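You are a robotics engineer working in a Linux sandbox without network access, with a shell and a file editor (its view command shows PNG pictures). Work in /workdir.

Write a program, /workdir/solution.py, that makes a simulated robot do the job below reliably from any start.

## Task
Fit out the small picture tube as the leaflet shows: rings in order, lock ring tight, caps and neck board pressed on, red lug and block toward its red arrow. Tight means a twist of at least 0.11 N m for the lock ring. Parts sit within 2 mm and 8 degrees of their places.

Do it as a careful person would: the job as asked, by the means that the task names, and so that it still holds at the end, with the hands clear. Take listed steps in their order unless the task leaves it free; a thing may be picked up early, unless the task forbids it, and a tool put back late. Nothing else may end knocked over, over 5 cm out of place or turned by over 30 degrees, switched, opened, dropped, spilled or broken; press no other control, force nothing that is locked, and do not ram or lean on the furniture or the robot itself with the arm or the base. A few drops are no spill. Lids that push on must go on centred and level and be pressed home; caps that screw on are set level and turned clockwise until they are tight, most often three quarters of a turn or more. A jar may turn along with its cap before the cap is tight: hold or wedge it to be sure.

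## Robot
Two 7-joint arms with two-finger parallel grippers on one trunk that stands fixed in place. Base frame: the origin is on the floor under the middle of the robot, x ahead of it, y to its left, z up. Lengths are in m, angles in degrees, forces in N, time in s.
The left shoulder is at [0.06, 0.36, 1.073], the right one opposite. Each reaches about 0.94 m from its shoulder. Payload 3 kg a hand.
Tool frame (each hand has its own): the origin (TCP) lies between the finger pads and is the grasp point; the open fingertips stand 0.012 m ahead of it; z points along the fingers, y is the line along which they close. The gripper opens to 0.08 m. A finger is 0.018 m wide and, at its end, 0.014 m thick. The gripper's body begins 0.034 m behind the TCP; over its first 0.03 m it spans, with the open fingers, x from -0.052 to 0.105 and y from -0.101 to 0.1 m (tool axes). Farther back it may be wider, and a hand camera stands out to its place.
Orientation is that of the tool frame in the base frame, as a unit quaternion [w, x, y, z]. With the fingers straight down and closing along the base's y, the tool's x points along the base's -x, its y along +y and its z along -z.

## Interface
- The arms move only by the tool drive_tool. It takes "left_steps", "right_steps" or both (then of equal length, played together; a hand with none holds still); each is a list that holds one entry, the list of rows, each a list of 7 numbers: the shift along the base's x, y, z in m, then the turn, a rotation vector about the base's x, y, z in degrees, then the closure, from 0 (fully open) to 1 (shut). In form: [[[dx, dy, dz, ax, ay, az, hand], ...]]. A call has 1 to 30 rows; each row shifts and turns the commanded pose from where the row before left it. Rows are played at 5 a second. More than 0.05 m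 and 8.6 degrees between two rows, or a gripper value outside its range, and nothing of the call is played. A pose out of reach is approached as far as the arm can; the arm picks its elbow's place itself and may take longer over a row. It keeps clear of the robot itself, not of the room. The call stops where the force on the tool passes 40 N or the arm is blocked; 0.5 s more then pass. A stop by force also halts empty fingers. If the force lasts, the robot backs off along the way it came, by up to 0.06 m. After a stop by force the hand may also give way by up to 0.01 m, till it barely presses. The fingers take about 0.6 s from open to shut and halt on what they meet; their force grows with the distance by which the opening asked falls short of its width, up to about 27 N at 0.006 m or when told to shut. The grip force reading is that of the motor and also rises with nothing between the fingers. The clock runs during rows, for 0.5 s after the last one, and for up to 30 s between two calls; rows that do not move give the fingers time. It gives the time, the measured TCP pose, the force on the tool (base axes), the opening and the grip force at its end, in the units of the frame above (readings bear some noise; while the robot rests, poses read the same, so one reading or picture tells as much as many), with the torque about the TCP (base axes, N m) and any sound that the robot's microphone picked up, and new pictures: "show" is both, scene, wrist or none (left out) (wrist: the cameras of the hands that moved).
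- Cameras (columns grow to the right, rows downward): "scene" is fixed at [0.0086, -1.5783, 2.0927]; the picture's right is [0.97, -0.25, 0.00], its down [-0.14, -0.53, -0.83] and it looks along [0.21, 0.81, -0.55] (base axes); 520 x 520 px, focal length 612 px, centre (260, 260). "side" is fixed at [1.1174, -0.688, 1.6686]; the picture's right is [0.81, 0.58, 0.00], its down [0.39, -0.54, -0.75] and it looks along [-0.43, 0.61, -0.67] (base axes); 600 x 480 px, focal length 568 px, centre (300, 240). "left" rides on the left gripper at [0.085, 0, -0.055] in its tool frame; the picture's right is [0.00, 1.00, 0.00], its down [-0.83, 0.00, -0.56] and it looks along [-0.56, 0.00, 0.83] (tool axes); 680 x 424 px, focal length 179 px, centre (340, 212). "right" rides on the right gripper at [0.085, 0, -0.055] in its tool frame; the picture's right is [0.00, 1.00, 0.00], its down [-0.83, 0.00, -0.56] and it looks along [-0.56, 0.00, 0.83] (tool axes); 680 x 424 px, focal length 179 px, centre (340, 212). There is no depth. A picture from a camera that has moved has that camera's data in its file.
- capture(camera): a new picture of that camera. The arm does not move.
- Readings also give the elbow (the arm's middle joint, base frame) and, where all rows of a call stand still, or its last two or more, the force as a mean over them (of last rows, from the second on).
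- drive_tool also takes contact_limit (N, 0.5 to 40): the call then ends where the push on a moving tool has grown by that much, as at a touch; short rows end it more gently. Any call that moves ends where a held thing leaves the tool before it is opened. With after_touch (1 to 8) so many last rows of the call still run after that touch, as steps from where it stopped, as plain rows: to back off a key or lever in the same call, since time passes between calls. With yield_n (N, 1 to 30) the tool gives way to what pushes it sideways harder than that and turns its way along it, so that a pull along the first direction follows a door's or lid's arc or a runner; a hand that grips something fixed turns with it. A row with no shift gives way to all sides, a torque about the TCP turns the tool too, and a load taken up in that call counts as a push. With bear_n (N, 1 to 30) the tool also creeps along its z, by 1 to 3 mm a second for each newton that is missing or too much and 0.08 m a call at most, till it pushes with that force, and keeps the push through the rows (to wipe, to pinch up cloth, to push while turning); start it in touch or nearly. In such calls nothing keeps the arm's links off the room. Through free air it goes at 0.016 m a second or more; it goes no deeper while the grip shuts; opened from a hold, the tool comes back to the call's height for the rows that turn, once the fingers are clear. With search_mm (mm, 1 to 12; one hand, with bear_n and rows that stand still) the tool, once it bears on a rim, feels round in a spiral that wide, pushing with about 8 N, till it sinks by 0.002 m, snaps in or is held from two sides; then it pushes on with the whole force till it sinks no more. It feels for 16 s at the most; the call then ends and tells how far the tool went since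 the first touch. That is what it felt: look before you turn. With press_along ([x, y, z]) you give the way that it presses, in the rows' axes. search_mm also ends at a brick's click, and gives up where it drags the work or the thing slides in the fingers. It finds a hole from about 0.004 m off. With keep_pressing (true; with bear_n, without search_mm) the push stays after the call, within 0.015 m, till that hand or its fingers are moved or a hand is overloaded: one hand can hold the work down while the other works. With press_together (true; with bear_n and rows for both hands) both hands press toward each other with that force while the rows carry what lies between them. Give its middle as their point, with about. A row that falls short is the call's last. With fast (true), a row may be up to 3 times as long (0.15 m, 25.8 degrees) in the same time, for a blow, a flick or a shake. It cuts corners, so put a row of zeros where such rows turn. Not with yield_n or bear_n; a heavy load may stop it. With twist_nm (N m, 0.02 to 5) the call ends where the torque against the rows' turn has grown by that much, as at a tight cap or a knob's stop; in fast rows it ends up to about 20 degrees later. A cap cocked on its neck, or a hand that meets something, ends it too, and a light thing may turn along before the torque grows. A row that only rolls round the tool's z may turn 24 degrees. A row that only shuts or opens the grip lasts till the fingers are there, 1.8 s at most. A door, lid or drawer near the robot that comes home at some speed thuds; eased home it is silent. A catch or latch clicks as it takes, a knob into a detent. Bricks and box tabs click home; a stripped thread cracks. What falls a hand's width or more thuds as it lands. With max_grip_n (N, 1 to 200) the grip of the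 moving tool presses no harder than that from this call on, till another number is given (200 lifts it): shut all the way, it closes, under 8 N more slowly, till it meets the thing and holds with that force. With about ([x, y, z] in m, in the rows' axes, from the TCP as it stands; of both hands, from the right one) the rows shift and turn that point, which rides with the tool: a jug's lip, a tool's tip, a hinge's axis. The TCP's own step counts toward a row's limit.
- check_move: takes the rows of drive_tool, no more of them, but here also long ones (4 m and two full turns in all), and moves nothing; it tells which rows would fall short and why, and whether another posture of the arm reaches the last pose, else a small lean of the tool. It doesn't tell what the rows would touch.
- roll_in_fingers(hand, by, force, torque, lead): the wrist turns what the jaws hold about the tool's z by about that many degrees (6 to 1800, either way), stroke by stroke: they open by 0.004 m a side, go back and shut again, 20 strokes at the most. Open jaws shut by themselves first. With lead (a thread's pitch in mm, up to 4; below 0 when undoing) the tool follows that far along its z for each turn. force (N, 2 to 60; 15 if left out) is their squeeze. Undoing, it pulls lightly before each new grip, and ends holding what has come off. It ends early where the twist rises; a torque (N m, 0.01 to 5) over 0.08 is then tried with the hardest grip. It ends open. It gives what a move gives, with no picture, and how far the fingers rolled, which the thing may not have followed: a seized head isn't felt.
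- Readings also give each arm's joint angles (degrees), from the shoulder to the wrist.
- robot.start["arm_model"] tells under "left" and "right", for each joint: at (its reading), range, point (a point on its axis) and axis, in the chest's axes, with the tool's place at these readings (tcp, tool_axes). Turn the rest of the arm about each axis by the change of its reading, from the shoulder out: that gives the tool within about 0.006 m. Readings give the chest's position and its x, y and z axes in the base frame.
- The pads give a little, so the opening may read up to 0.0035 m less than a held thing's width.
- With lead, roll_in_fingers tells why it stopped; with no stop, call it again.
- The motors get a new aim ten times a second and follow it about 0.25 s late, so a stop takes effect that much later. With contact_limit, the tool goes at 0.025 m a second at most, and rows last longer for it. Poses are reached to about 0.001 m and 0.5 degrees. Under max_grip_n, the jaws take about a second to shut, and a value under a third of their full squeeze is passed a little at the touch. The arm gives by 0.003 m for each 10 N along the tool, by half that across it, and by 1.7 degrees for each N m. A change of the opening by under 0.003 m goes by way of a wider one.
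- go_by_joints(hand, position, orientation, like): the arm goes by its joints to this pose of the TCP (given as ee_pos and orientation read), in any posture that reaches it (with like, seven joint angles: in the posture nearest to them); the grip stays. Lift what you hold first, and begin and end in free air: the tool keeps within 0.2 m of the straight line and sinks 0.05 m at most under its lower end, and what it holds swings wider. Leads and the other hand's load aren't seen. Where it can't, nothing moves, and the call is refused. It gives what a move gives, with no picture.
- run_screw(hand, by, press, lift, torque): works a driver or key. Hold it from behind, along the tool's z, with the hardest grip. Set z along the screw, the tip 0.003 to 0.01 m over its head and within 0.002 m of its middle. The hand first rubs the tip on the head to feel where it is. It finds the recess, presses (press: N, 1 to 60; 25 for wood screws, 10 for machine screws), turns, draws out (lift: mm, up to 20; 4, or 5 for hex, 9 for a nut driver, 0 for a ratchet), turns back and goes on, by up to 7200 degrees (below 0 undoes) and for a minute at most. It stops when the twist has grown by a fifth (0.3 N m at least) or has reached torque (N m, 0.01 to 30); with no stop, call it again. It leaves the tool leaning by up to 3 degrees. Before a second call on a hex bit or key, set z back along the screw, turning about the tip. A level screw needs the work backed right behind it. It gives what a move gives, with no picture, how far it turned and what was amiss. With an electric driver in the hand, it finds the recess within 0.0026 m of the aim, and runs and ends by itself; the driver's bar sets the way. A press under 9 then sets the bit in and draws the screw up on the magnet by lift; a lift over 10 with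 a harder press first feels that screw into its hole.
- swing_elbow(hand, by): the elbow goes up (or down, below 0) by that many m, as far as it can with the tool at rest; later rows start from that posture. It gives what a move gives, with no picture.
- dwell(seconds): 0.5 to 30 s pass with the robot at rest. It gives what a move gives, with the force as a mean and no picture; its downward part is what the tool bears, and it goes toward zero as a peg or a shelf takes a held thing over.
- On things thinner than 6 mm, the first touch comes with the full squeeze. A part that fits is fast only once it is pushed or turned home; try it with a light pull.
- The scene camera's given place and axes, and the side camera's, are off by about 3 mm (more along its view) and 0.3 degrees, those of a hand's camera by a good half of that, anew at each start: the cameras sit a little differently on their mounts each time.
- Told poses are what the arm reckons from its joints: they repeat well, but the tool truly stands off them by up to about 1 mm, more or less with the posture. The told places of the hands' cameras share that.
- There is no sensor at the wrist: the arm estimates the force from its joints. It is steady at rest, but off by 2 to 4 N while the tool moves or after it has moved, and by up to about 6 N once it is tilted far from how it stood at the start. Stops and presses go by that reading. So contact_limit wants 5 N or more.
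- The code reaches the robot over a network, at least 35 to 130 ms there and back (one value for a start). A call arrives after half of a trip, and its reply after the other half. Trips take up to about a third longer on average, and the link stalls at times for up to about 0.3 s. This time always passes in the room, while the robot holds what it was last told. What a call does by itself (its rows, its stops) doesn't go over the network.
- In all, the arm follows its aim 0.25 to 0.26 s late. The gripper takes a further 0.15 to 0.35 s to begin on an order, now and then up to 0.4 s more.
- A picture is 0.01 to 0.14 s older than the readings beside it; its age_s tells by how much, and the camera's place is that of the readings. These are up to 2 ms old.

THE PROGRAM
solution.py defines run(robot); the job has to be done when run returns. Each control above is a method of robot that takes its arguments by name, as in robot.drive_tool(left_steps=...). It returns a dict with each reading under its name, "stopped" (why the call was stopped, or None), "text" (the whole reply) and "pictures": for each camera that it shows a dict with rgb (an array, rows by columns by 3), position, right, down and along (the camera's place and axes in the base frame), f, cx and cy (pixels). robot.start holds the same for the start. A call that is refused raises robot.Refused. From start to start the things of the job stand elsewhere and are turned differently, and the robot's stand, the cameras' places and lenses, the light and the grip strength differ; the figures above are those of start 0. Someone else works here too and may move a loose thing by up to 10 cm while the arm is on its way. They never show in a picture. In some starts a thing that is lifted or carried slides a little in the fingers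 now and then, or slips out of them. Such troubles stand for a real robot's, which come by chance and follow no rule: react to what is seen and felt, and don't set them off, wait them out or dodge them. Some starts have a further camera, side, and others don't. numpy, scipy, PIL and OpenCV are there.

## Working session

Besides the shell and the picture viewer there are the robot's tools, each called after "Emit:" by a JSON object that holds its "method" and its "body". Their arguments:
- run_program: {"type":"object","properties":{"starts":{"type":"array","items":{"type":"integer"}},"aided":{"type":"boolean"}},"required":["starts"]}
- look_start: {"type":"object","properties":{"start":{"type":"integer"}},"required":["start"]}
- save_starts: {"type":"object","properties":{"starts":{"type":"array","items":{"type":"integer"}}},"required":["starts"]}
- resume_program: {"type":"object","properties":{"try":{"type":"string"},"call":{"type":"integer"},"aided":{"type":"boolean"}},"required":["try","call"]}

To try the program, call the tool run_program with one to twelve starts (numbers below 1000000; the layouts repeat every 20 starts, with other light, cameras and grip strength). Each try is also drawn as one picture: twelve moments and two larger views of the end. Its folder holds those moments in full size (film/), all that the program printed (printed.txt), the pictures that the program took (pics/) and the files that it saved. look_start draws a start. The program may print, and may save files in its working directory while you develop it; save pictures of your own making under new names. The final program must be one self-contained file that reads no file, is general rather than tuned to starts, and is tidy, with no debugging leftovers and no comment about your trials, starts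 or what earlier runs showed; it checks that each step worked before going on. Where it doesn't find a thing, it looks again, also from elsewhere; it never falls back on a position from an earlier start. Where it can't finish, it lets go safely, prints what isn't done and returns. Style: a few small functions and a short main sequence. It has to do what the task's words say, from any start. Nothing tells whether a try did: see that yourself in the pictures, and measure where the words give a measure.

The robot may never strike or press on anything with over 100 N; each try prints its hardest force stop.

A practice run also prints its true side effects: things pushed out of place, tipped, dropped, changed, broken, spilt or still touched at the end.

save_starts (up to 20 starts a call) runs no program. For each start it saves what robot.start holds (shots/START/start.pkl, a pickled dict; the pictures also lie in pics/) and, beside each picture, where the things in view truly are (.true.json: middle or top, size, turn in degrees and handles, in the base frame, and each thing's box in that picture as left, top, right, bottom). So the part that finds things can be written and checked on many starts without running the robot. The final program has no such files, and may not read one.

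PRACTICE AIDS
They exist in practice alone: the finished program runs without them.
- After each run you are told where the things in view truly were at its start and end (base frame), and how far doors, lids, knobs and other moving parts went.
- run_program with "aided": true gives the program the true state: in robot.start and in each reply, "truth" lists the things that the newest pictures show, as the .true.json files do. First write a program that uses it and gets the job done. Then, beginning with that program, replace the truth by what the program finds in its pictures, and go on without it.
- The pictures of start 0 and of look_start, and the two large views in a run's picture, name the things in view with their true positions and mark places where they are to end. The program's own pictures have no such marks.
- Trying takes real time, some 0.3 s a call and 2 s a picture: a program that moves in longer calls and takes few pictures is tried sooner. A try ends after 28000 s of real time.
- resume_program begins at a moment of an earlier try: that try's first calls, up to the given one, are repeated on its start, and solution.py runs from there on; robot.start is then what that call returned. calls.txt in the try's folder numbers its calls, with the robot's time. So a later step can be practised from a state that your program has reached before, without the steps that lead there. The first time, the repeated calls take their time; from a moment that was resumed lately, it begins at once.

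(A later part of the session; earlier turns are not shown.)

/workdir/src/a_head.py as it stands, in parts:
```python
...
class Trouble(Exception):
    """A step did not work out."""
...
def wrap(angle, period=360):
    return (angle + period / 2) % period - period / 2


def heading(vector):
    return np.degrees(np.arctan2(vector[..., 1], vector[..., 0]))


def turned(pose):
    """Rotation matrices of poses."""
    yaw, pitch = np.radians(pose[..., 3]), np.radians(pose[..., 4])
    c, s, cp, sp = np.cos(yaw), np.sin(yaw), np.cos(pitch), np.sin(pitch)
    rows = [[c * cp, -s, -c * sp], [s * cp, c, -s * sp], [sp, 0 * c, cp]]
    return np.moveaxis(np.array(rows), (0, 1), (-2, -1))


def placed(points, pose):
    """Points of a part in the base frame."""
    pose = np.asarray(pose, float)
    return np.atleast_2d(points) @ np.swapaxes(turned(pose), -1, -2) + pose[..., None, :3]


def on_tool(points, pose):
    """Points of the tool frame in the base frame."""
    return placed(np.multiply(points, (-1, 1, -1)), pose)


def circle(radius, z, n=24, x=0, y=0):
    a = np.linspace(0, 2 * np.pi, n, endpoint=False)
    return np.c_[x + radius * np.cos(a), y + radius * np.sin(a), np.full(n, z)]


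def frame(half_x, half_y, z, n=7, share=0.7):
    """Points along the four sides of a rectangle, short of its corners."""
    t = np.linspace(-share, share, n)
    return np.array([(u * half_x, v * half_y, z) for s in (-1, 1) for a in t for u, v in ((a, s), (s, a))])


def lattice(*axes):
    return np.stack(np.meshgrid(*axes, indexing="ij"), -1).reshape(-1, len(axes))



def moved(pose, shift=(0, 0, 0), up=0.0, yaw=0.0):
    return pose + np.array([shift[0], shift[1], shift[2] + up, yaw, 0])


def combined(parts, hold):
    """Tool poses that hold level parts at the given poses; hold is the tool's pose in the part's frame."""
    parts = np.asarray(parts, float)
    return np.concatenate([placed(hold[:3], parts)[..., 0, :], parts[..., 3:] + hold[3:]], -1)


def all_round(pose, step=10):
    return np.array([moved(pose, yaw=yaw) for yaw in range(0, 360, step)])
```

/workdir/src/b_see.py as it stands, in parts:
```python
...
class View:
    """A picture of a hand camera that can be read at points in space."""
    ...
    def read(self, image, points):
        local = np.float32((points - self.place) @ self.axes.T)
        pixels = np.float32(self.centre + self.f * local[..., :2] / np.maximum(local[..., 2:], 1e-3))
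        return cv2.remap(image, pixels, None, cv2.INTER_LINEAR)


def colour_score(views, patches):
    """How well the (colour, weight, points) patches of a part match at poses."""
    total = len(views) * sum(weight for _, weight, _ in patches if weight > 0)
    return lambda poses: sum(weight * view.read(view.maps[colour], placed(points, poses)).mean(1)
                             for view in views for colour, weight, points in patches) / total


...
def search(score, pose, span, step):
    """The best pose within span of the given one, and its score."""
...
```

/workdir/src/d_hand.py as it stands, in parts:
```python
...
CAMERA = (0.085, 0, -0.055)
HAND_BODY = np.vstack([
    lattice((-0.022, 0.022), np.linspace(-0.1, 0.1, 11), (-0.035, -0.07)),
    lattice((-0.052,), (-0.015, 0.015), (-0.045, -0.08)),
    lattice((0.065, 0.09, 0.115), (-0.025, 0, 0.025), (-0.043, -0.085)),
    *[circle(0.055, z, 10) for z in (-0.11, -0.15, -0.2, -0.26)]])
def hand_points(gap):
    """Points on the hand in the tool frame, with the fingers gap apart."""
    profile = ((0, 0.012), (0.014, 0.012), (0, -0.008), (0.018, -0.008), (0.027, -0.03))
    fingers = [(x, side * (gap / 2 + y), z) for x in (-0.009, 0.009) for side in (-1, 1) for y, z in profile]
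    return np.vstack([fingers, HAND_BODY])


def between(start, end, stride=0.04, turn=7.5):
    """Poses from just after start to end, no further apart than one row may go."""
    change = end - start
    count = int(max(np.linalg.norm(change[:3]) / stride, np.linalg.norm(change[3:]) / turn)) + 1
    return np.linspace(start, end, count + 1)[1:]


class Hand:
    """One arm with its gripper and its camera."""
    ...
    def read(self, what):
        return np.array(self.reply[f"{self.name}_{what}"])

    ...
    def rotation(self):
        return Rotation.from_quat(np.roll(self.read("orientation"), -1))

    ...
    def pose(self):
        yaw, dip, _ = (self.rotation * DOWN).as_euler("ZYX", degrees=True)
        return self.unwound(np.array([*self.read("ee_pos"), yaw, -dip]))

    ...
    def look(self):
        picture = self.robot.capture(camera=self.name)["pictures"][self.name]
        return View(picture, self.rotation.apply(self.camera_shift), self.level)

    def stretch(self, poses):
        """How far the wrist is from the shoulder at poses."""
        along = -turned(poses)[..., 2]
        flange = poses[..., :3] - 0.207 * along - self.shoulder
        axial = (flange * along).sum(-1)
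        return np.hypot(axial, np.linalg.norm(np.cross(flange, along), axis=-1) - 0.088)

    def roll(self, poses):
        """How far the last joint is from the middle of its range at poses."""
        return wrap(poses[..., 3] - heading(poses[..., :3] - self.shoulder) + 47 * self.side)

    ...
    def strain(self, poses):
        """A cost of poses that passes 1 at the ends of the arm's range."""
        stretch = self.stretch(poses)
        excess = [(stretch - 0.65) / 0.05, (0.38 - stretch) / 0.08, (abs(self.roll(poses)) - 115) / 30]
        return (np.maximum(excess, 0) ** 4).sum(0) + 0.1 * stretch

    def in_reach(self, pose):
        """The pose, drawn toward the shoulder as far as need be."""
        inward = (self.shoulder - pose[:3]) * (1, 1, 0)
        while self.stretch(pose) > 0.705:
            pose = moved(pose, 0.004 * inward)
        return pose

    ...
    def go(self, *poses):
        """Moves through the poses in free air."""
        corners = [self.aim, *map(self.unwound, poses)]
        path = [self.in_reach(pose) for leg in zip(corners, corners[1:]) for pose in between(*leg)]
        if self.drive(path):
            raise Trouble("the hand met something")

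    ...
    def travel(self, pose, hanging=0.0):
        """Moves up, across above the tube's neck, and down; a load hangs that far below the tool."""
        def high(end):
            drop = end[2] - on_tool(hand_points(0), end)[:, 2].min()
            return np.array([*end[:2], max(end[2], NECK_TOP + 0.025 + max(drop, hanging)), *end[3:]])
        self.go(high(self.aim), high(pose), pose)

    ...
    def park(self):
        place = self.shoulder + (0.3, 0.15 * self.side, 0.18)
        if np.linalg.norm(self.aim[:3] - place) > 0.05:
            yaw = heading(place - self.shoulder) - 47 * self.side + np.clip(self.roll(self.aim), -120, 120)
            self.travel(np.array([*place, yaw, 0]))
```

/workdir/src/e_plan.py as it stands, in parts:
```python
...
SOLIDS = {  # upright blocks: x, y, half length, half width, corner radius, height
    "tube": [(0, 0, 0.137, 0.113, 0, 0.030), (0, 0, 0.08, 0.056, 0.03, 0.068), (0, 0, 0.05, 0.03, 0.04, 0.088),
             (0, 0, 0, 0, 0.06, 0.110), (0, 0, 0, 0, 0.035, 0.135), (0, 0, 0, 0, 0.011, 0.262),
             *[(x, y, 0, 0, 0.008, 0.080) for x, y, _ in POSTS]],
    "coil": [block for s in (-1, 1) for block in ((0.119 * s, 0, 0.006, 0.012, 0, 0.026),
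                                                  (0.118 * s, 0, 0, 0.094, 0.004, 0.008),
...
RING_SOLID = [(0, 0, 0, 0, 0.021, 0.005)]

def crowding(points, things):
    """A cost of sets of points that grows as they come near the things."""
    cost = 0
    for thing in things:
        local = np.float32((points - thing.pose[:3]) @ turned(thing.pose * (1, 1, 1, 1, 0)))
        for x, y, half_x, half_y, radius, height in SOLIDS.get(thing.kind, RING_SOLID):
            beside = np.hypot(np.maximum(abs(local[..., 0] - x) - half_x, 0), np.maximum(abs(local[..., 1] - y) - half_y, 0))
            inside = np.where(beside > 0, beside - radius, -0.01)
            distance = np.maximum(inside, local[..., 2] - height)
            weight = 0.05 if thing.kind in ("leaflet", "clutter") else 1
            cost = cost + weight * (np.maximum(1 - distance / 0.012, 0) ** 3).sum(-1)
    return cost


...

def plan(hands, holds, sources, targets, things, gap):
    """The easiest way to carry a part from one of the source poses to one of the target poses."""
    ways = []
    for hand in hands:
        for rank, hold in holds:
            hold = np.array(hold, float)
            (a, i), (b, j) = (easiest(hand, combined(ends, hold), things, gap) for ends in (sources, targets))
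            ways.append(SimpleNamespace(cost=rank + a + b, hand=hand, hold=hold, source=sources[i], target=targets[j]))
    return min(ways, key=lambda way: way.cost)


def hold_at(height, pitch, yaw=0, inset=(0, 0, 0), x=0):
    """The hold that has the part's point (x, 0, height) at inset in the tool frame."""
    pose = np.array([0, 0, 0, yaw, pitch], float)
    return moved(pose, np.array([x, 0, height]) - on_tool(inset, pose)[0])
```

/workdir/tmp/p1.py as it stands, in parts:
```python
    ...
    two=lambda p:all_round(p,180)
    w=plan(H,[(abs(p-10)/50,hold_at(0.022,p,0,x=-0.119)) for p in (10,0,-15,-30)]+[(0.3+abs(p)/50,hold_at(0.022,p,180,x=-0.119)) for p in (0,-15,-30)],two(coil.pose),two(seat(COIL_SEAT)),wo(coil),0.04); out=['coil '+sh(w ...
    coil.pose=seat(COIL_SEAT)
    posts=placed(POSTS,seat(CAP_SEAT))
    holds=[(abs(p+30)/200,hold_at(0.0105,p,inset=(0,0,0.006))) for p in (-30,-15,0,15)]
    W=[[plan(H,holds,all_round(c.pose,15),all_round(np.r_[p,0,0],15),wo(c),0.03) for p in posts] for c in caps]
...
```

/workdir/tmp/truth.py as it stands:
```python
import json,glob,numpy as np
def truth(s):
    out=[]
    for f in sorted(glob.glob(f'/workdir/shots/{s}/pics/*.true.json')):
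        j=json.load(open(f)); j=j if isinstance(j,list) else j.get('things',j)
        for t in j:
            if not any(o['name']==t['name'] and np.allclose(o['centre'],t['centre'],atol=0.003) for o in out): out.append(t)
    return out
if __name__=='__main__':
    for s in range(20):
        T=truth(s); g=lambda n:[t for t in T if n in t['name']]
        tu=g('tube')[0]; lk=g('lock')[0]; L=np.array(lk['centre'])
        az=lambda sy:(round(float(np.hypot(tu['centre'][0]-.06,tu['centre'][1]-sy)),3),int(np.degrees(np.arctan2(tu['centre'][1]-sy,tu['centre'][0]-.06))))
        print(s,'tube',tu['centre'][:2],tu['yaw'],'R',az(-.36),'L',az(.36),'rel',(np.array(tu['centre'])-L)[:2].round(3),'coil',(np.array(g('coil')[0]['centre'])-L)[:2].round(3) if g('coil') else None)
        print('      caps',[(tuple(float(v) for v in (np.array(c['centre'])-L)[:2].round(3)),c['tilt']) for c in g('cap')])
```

View /workdir/tmp/a.png

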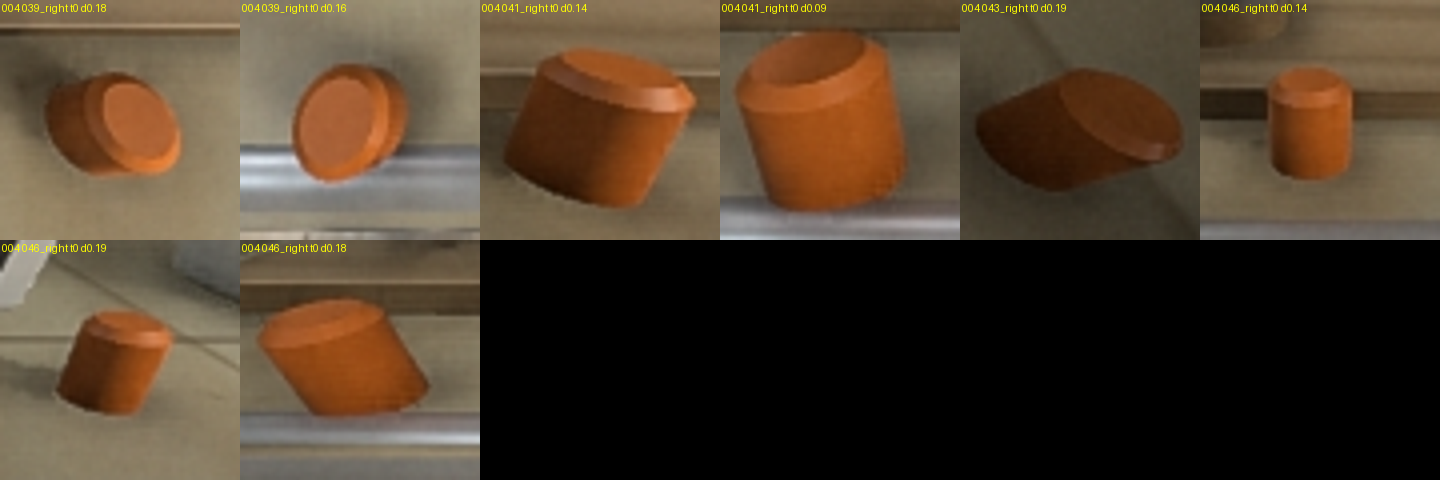

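```bash
cd /workdir; python3 - <<'E'
import re
s=open('src/d_hand.py').read()
a=s.index('HAND_BODY = '); b=s.index('def between')
s=s[:a]+'''HAND_BODY = np.vstack([  # balls: x, y, z, radius
    lattice((-0.012, 0.012), np.linspace(-0.09, 0.09, 9), (-0.045, -0.075), [0.011]),
    lattice([-0.042], (-0.008, 0.008), (-0.053, -0.08), [0.011]),
    lattice((0.075, 0.105), (-0.015, 0.015), (-0.053, -0.075), [0.012]),
    lattice([0], [0], np.linspace(-0.26, -0.11, 6), [0.05]),
    lattice([-0.045], (-0.045, 0.045), [-0.135], [0.03])])


def hand_balls(gap):
    """Balls that fill the hand, in the tool frame, with the fingers gap apart."""
    profile = ((0.003, 0.009), (0.011, 0.009), (0.003, -0.006), (0.015, -0.008), (0.024, -0.028))
    fingers = [(x, side * (gap / 2 + y), z, 0.003) for x in (-0.006, 0.006) for side in (-1, 1) for y, z in profile]
    return np.vstack([fingers, HAND_BODY])


'''+s[b:]
s=s.replace("drop = end[2] - on_tool(hand_points(0), end)[:, 2].min()","balls = hand_balls(0)\n            drop = end[2] - (on_tool(balls[:, :3], end)[:, 2] - balls[:, 3]).min()")
s=s.replace("""        return View(picture, self.rotation.apply(self.camera_shift), self.level)""","""        debug_look(self, picture)  #dbg
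        return View(picture, self.rotation.apply(self.camera_shift), self.level)""")
s=s.replace("""        picture = self.robot.capture(camera=self.name)["pictures"][self.name]
""","""        picture = self.robot.capture(camera=self.name)["pictures"][self.name]  #rel
        picture = debug_capture(self)  #dbg
""").replace("        debug_look(self, picture)  #dbg\n","")
open('src/d_hand.py','w').write(s)
s=open('src/e_plan.py').read()
a=s.index('def crowding'); b=s.index('def plan')
s=s[:a]+'''def crowding(centres, radii, things):
    """A cost of sets of balls that grows as they come near the things."""
    cost = 0
    for thing in things:
        local = np.float32((centres - thing.pose[:3]) @ turned(thing.pose * (1, 1, 1, 1, 0)))
        weight = 0.03 if thing.kind in ("leaflet", "clutter") else 1
        for x, y, half_x, half_y, corner, height in SOLIDS.get(thing.kind, RING_SOLID):
            beside = np.hypot(*(np.maximum(abs(local[..., axis] - middle) - half, 0)
                                for axis, middle, half in ((0, x, half_x), (1, y, half_y)))) - corner
            distance = np.hypot(np.maximum(beside, 0), np.maximum(local[..., 2] - height, 0)) - radii
            cost = cost + weight * (np.maximum(1 - distance / 0.01, 0) ** 3).sum(-1)
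    return cost


def easiest(hand, poses, things, gap):
    """The cost and the index of the pose that the hand takes most easily."""
    balls = hand_balls(gap)
    cost = hand.strain(poses) + crowding(on_tool(balls[:, :3], poses), balls[:, 3], things)
    return cost.min(), cost.argmin()


'''+s[b:]
open('src/e_plan.py','w').write(s)
s=open('tmp/p1.py').read()
s=s.replace("[(abs(p-10)/50,hold_at(0.022,p,0,x=-0.119)) for p in (10,0,-15,-30)]+[(0.3+abs(p)/50,hold_at(0.022,p,180,x=-0.119)) for p in (0,-15,-30)]","[(abs(p-10)/50,hold_at(0.022,p,0,x=-0.119)) for p in (10,0)]")
s=s.replace("hold_at(0.0105,p,inset=(0,0,0.006))) for p in (-30,-15,0,15)]","hold_at(0.018,p)) for p in (-42,-30,-15,0,15)]")
open('tmp/p1.py','w').write(s)
E
python3 tmp/p1.py 'range(20)'
```

```text
0 coil L1.3 p10 y-90>9; caps R0.5 p15 y-90>60 | L0.7 p-30 y165>-180 | R0.2 p-30 y165>165 | R5.6 p-42 y135>-165; yoke L0.8 p-45 y80>179; rings R0.2 R0.2 R0.2 R0.1 L0.3 R0.1 R0.1 R0.2 R0.2; board L2.3 p15 y-180>-81 1.5s
1 coil L1.3 p10 y88>3; caps L1.5 p-30 y165>-180 | R0.7 p15 y-75>45 | L0.6 p-30 y165>-180 | R1.0 p-42 y120>-135; yoke L0.9 p-45 y98>-167; rings L0.2 L0.3 L0.1 L0.3 L0.1 L0.1 L0.1 L0.4 L0.7; board L2.8 p15 y178>-87 1.5s
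2 coil L1.3 p10 y-88>-85; caps R0.2 p-30 y60>-45 | R0.6 p15 y-75>45 | R0.3 p-42 y60>150 | L0.2 p-30 y150>45; yoke L0.7 p-45 y-88>-85; rings R0.1 R0.1 L0.1 R0.1 L0.1 L0.1 L0.1 R0.1 R0.1; board L0.1 p0 y2>5 1.5s
3 coil L1.3 p10 y-87>-92; caps L0.6 p15 y-90>-45 | L0.4 p15 y15>-120 | L0.4 p0 y0>-30 | R0.3 p-42 y120>-150; yoke L0.7 p-45 y-137>-142; rings L0.1 L0.1 L0.1 L0.1 L0.1 L0.1 L0.1 L0.1 L0.2; board L0.1 p0 y3>-2 1.5s
4 coil L1.3 p10 y-93>-96; caps R0.7 p15 y-75>45 | L0.6 p-42 y135>45 | L1.6 p-42 y150>-135 | L0.7 p-30 y150>-180; yoke L0.8 p-45 y-143>-146; rings L0.1 L0.1 L0.1 L0.1 L0.1 L0.1 L0.1 L0.2 L0.2; board L0.3 p15 y-3>-6 1.6s
5 coil L1.3 p10 y-87>-93; caps L1.1 p-42 y135>-135 | L0.3 p-15 y-150>-45 | L0.3 p-15 y-150>-135 | R0.2 p-30 y135>-150; yoke L0.8 p-45 y-147>-153; rings L0.2 L0.2 L0.1 L0.2 L0.1 L0.1 L0.1 L0.4 L0.4; board L0.2 p0 y3>-3 1.6s
6 coil L1.3 p10 y-91>-95; caps L0.5 p-42 y150>-135 | R0.2 p-30 y135>-150 | L0.9 p15 y-90>-45 | L0.3 p-15 y-165>-135; yoke L0.7 p-45 y-141>-145; rings L0.1 L0.1 L0.1 L0.1 L0.1 L0.1 L0.1 L0.1 L0.1; board L0.1 p0 y-1>-5 1.6s
7 coil L1.3 p10 y84>-6; caps L0.6 p-15 y150>-150 | L0.4 p-15 y-150>-45 | L0.6 p-42 y150>-120 | R0.2 p-30 y135>-150; yoke L0.7 p-45 y-86>-176; rings L0.1 L0.1 L0.1 L0.1 L0.1 L0.1 L0.1 L0.1 L0.1; board L0.1 p0 y-6>-96 1.6s
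8 coil L1.3 p10 y-91>-92; caps L0.2 p-30 y150>45 | L0.2 p-15 y150>-45 | L0.3 p-15 y165>-60 | L0.2 p-42 y135>-135; yoke L0.7 p-45 y-121>-122; rings L0.1 L0.1 L0.1 L0.1 L0.1 L0.1 R0.1 L0.1 R0.1; board L0.1 p0 y-1>-2 1.5s
9 coil L1.3 p10 y-97>-89; caps L1.6 p-42 y135>45 | L0.5 p-30 y150>-165 | R0.5 p15 y-75>45 | L0.7 p-30 y135>165; yoke L0.8 p-45 y-147>-139; rings L0.2 L0.1 L0.1 L0.1 L0.1 L0.1 L0.1 L0.2 L0.3; board L0.3 p15 y-7>1 1.6s
10 coil L1.3 p10 y-83>-93; caps L0.4 p15 y-90>30 | L0.2 p-30 y150>45 | L0.2 p-15 y150>-45 | R0.7 p15 y-75>120; yoke L0.7 p-45 y-93>-103; rings L0.1 L0.1 L0.1 L0.1 L0.1 L0.1 L0.1 L0.1 L0.1; board L0.1 p0 y7>-3 1.7s
11 coil L1.3 p10 y-92>-93; caps R0.7 p15 y-75>45 | L0.7 p-42 y135>-135 | L0.3 p-15 y150>-135 | R0.6 p-42 y120>-150; yoke L0.8 p-45 y-122>57; rings R0.2 L0.5 L0.1 R0.1 L0.1 L0.1 R0.1 R0.2 R0.2; board L0.1 p0 y-2>177 1.6s
12 coil L1.3 p10 y-85>-8; caps L0.4 p15 y-75>-45 | L0.3 p-15 y150>-150 | R0.6 p15 y-75>30 | L0.5 p-15 y165>-165; yoke L0.8 p-45 y-15>62; rings L0.1 L0.1 L0.1 L0.1 L0.1 L0.1 L0.1 L0.1 L0.2; board L0.5 p0 y-175>-98 1.6s
13 coil L1.3 p10 y-87>-87; caps R0.2 p-15 y0>135 | L0.2 p-15 y150>-45 | L0.2 p-30 y150>45 | R0.2 p-30 y150>-150; yoke L0.7 p-45 y-117>-117; rings L0.1 L0.1 L0.1 L0.1 L0.1 L0.1 R0.1 R0.1 R0.1; board L0.1 p0 y3>3 1.6s
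14 coil L1.3 p10 y-86>-95; caps L0.2 p-30 y135>45 | L0.2 p-15 y150>-45 | L0.1 p-30 y150>-135 | L0.2 p-30 y150>-45; yoke L0.7 p-45 y-96>-105; rings L0.1 L0.1 L0.1 L0.1 L0.1 L0.1 L0.1 L0.1 L0.1; board L0.1 p0 y4>-5 1.6s
15 coil L1.3 p10 y-90>-90; caps R0.5 p15 y-75>45 | R0.6 p-30 y75>165 | R0.6 p-42 y135>-150 | L2.3 p-30 y-105>-165; yoke L0.7 p-45 y-150>-150; rings R0.1 L0.4 L0.1 R0.1 L0.1 R0.1 R0.1 R0.1 R0.1; board L0.2 p0 y0>0 1.6s
16 coil L1.3 p10 y-90>-83; caps R0.7 p15 y-75>45 | R0.6 p-42 y90>-150 | R3.4 p-42 y120>-180 | L27.8 p-42 y135>-165; yoke L0.8 p-45 y-150>-143; rings L0.2 R1.1 L0.1 R0.3 L0.3 L0.2 L0.2 R0.3 R0.3; board L0.3 p15 y0>7 1.5s
17 coil L1.3 p10 y-85>0; caps L0.3 p-15 y150>-135 | L0.4 p15 y-60>-45 | L0.5 p-42 y150>-120 | R0.2 p-30 y135>-150; yoke L0.7 p-45 y-85>-180; rings L0.1 L0.1 L0.1 L0.1 L0.1 L0.1 L0.1 L0.1 L0.1; board L0.1 p0 y5>-90 1.5s
18 coil L1.3 p10 y-84>-86; caps L0.2 p-30 y165>45 | R0.2 p-30 y135>-150 | L0.3 p-15 y150>-60 | L0.5 p15 y-90>-60; yoke L0.7 p-45 y-144>-146; rings L0.1 L0.1 L0.1 L0.1 L0.1 L0.1 L0.1 L0.1 R0.1; board L0.1 p0 y6>4 1.5s
19 coil L1.3 p10 y-86>-96; caps R0.6 p15 y-90>45 | R0.5 p-42 y165>-150 | R1.0 p-30 y135>165 | L0.6 p-30 y165>-180; yoke L0.7 p-45 y-146>-156; rings R0.1 L0.4 L0.1 R0.1 L0.1 R0.1 R0.1 R0.2 R0.1; board L0.3 p15 y4>-6 1.5s
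```

```bash
cd /workdir; python3 - <<'E'
s=open('src/d_hand.py').read()
a=s.index('    def stretch'); b=s.index('    def roll')
s=s[:a]+'''    def wrist(self, poses):
        """Where the wrist is at poses, from the shoulder."""
        along = -turned(poses)[..., 2]
        flange = poses[..., :3] - 0.207 * along - self.shoulder
        across = np.cross(along, np.cross(flange, along))
        return flange - 0.088 * across / np.linalg.norm(across, axis=-1, keepdims=True)

'''+s[b:]
s=s.replace("stretch = self.stretch(poses)","stretch = np.linalg.norm(self.wrist(poses), axis=-1)").replace("while self.stretch(pose) > 0.705:","while np.linalg.norm(self.wrist(pose)) > 0.705:")
open('src/d_hand.py','w').write(s)
s=open('src/e_plan.py').read()
s=s.replace('''    cost = hand.strain(poses) + crowding(on_tool(balls[:, :3], poses), balls[:, 3], things)
''','''    forearm = hand.shoulder + [(0, 0, 0), (0, 0, 0.02), (0, 0, 0.04)] + hand.wrist(poses)[:, None] * [[1], [0.85], [0.7]]
    centres = np.concatenate([on_tool(balls[:, :3], poses), forearm], 1)
    cost = hand.strain(poses) + crowding(centres, np.r_[balls[:, 3], [0.07] * 3], things)
''')
open('src/e_plan.py','w').write(s)
E
cat > src/c_models.py <<'E'


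def spot(x, y, z, radius=0.002):
    return circle(radius, z, 4, x, y)


def ring_look(colour):
    band = np.vstack([circle(0.0165, 0.003, 16), circle(0.0190, 0.003, 16)])
    return [(colour, 1, band), (colour, -0.6, circle(0.007, 0.003, 8)), (colour, -0.6, circle(0.027, 0.003, 16))]


RINGS = ("purple", "green", "blue", "grey", "black")
EYELETS = np.vstack([circle(0.0065, 0.007, 4, x, y) for x, y, _ in POSTS])
ARROW = [("red", 1, spot(0, -0.066, 0.086, 0.003))]
LUG = [("red", 1, spot(0, -0.055, 0.010))]
LOOKS = {  # colour patches; height at rest, grid step, span of yaw, least score
    "tube": ([("dark", 1, np.vstack([frame(0.100, 0.076, 0.062, 3), circle(0.06, 0.105, 8)])),
              ("grey", 1, frame(0.126, 0.102, 0.028, 3)), ("dark", -0.5, frame(0.126, 0.102, 0.028, 3)),
              ("grey", -0.5, frame(0.16, 0.136, 0, 3))], TABLE, 0.012, 90, 0.2),
    "coil": ([("black", 1, frame(0.118, 0.094, 0.004, 4)), ("black", -1, frame(0.106, 0.082, 0.004, 3)),
              ("white", 0.5, EYELETS)], BOARD, 0.006, 90, 0.2),
    "yoke": ([("orange", 1, circle(0.044, 0.007)), ("orange", -1, circle(0.060, 0, 12)),
              ("white", 0.4, circle(0.013, 0.093, 8))], BOARD, 0.005, 0, 0.15),
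    "board": ([("green", 1, frame(0.020, 0.014, 0.016, 3, 1)), ("green", 1, frame(0.026, 0.026, 0.016, 2, 1)),
               ("green", -1, frame(0.034, 0.034, 0.016, 3)), ("black", 0.5, frame(0.01, 0.003, 0.028, 2, 1)),
               ("red", 0.7, spot(0, -0.021, 0.022))], BOARD, 0.006, 180, 0.25),
    "cap": ([("orange", 1, circle(0.0035, 0.008, 8)), ("orange", -1, circle(0.019, 0.008, 12))], TABLE, 0.004, 0, 0.2),
    **{colour: (ring_look(colour), RING_REST, 0.003, 0, 0.15) for colour in RINGS},
}
GIRTH = {"tube": 0.11, "coil": 0, "yoke": 0.055, "board": 0.035, "cap": 0.016}


def spot_part(view, kind, near, radius, known):
    """The pose of a part within radius of near that is none of the known ones, or None."""
    patches, height, step, yaw_span, least = LOOKS[kind]
    match = colour_score([view], patches)
    taken = [(view.on_plane(part.pose[:3], height), GIRTH.get(part.kind, 0.02)) for part in known if kind != "coil"]

    def score(poses):
        free = [np.linalg.norm(poses[:, :3] - place, axis=1) > girth for place, girth in taken]
        return match(poses) * np.all(free, axis=0)
    pose, best = search(score, np.array([*near[:2], height, 0, 0]), (radius, radius, 0, yaw_span, 0),
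                        (step, step, 1, {"coil": 5, "tube": 10}.get(kind, 20), 1))
    debug_fit("spot", kind, pose, best)  #dbg
    return pose if best > least else None
E
python3 - <<'E'
s=open('/workdir/src/b_see.py').read()
s=s.replace('''        return cv2.remap(image, pixels, None, cv2.INTER_LINEAR)
''','''        return cv2.remap(image, pixels, None, cv2.INTER_LINEAR)

    def on_plane(self, point, height):
        """Where the line of sight through the point is at that height."""
        return self.place + (point - self.place) * (height - self.place[2]) / (point[2] - self.place[2])
''')
open('/workdir/src/b_see.py','w').write(s)
E
cat > src/f_job.py <<'E'


# ---------------------------------------------------------------- finding the parts

class Job:
    """The hands and what is known of the things on the table."""

    def __init__(self, robot):
        self.robot, self.hands = robot, [Hand(robot, "left"), Hand(robot, "right")]
        self.parts, self.surroundings = [], []

    def loose(self, kind):
        return [part for part in self.parts if part.kind == kind and not part.fitted]

    def things(self, *without):
        return [thing for thing in self.parts + self.surroundings if all(thing is not part for part in without)]

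    def other(self, hand):
        return self.hands[hand is self.hands[0]]

    def on_tube(self, height, x=0, y=0):
        tube = self.loose("tube")[0].pose
        return np.array([*placed((x, y, 0), tube)[0, :2], height, tube[3], 0])


def thing(kind, *pose):
    return SimpleNamespace(kind=kind, pose=np.array(pose, float), fitted=False)


def overlook(job, place, hand=None):
    """A view straight down on the place."""
    hand = hand or min(job.hands, key=lambda h: np.linalg.norm(h.shoulder[:2] - place[:2]))
    job.other(hand).park()
    pose = np.array([*place[:2], 1.32, heading(place[:2] - hand.shoulder[:2]) + 180 + 30 * hand.side, -34])
    hand.travel(moved(pose, pose[:3] - on_tool(CAMERA, pose)[0]))
    return hand.look()


def find(job, kinds, near, radius):
    """Adds parts of these kinds to the known ones, looking from several places if need be."""
    missing = list(kinds)
    for attempt, shift in enumerate([(0, 0), (-0.08, 0.1), (-0.08, -0.1), (0.06, 0), (-0.15, 0)]):
        view = overlook(job, near[:2] + shift)
        for kind in list(missing):
            pose = spot_part(view, kind, near, radius + 0.05 * attempt, job.parts)
            if pose is not None:
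                job.parts.append(thing(kind, *pose))
                missing.remove(kind)
        if not missing:
            return job.parts[-1]
    raise Trouble(f"not found: {', '.join(missing)}")
E
cat > dev/debug.py <<'E'


import pickle, time, os
np.set_printoptions(precision=4, suppress=True, linewidth=200)
DBG = SimpleNamespace(truth=[], looks=[], tag="", t0=time.time(), clock=0, calls=0, fits=[])
SKIP = ('clock', 'left_', 'right_', 'chest', 'left joints', 'right joints')
LOG = open("log.txt", "w")
def log(*a):
    print("[%d %.0f]" % (DBG.calls, DBG.clock), *a, file=LOG, flush=True)
def debug_reply(hand, options):
    DBG.clock = hand.reply["clock"]; DBG.calls += 1
    ex = [x[:200] for x in hand.reply["text"].split("\n") if not x.startswith(SKIP)]
    if ex: log("  >>", hand.name[0], ex, hand.pose, hand.read("ft_force"))
def debug_capture(hand):
    r = hand.robot.capture(camera=hand.name); DBG.calls += 1
    DBG.truth = r.get("truth") or []
    pic = r["pictures"][hand.name]
    DBG.looks.append(dict(call=DBG.calls, hand=hand.name, tag=DBG.tag, pose=hand.pose, gap=hand.read("finger_gap"), shift=hand.rotation.apply(hand.camera_shift), level=hand.level, truth=DBG.truth))
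    pickle.dump(DBG.looks, open("looks.pkl", "wb"))
    return pic
NAMES = {"tube": "tube", "coil": "coil", "yoke": "yoke", "board": "neck", "cap": "cap", "grey": "spacer", "black": "lock", "purple": "magnet", "green": "magnet", "blue": "magnet"}
def debug_fit(how, kind, pose, score):
    ts = [t for t in DBG.truth if NAMES[kind] in t["name"]]
    e = ""
    if ts:
        t = min(ts, key=lambda t: np.linalg.norm(pose[:2] - t["centre"][:2]))
        e = "err %s yaw %.1f | true z %.3f tilt %s" % (((pose[:2] - t["centre"][:2]) * 1000).round(1), wrap(pose[3] - t["yaw"], 180), t["centre"][2], t["tilt"])
    log(how, kind, pose, "%.2f" % score, e)
E
cat > dev/m1.py <<'E'

def run(robot):
    job=Job(robot)
    for h in job.hands: log(h.name,h.camera_shift,h.level)
    DBG.tag='tube0'
    tube=find(job,["tube"],np.array([0.65,0.18]),0.3)
    DBG.tag='tube'
    overlook(job,tube.pose)
    DBG.tag='left'
    find(job,["yoke","coil","board"],tube.pose[:2]+(0,0.33),0.3)
    DBG.tag='right'
    find(job,["black"]+RING_ORDER+["cap"]*4,tube.pose[:2]+(-0.02,-0.3),0.3)
    L=job.loose("black")[0].pose
    job.surroundings=[thing('table',0,0,0.895,0,0),thing('leaflet',L[0]+0.1,0,0.9,0,0),thing('clutter',0,min(L[1]-0.19,min(c.pose[1] for c in job.loose('cap'))-0.04),0.9,0,0)]
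    def visit(part,holds,sources,gap,hands=job.hands):
        w=plan(hands,holds,sources,sources,job.things(part),gap)
        job.other(w.hand).park()
        g=combined(w.source,w.hold); DBG.tag=part.kind; log('visit',part.kind,w.hand.name,g,w.cost)
        side=np.array([moved(g,(x,y,0.08)) for x,y,_ in circle(0.06,0,8)])
        _,i=easiest(w.hand,side,job.things(),gap)
        w.hand.closure=1-0.07/0.08
        w.hand.travel(side[i]); w.hand.look(); w.hand.go(moved(g,up=0.04)); w.hand.look()
    for i,c in enumerate(job.loose('cap')):
        visit(c,[(abs(p-(-30,15,-42,0)[i])/50,hold_at(0.018,p)) for p in (-42,-30,-15,0,15)],all_round(c.pose,15),0.03)
    for k in ('grey','purple','black'):
        r=job.loose(k)[0]
        visit(r,[(0,hold_at(0.0015,-40,0,(-0.002,0,0.008)))],np.array([moved(r.pose,yaw=y+b) for y in range(-50,51,10) for b in (0,180)]),0.054)
    c=job.loose('coil')[0]
    visit(c,[(0,hold_at(0.022,10,0,x=-0.119))],all_round(c.pose,180),0.04)
    c=job.loose('board')[0]
    visit(c,[(0,hold_at(0.023,0,90,(0,0,0.006)))],all_round(c.pose,180),0.045)
    c=job.loose('yoke')[0]
    visit(c,[(0,hold_at(0.11,-45))],all_round(c.pose),0.05)
    print('time',DBG.clock,time.time()-DBG.t0)
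E
cat > mk.sh <<'E'
#!/bin/bash
# mk.sh MAIN.py : development build;  mk.sh : final build
cd /workdir
if [ -z "$1" ]; then cat src/*.py | grep -v '#dbg' | sed 's/  #rel$//' > solution.py
else (cat src/*.py | grep -v '#rel$'; cat dev/debug.py "$@") > solution.py; fi
python3 -m py_compile solution.py && wc -l solution.py
E
./mk.sh dev/m1.py; python3 tmp/p1.py '[0,3,9,16]'
```

```text
531 solution.py
0 coil L1.3 p10 y-90>9; caps R0.5 p15 y-90>60 | L0.7 p-30 y165>-180 | R0.2 p-30 y165>165 | R5.6 p-42 y135>-165; yoke L0.8 p-45 y80>179; rings R0.2 R0.2 R0.2 R0.1 L0.3 R0.1 R0.1 R0.2 R0.2; board L2.3 p15 y-180>-81 1.7s
3 coil L1.3 p10 y-87>-92; caps L0.6 p15 y-90>-45 | L0.4 p15 y15>-120 | L0.4 p0 y0>-30 | R0.3 p-42 y90>-150; yoke L0.7 p-45 y-137>-142; rings L0.1 L0.1 L0.1 L0.1 L0.1 L0.1 L0.1 L0.1 L0.2; board L0.1 p0 y3>-2 1.7s
9 coil L1.3 p10 y-97>-89; caps L1.6 p-42 y135>45 | L0.5 p-30 y150>-165 | R0.6 p-42 y120>-150 | L0.7 p-30 y135>165; yoke L0.8 p-45 y-147>-139; rings L0.2 L0.1 L0.1 L0.1 L0.1 L0.1 L0.1 L0.2 L0.3; board L0.3 p15 y-7>1 1.7s
16 coil L1.3 p10 y-90>-83; caps R0.7 p15 y-75>45 | R0.6 p-42 y90>-150 | R3.4 p-42 y120>-180 | L27.8 p-42 y135>-165; yoke L0.8 p-45 y-150>-143; rings L0.2 R1.1 L0.1 R0.3 L0.3 L0.2 L0.2 R0.3 R0.3; board L0.3 p15 y0>7 1.7s
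```

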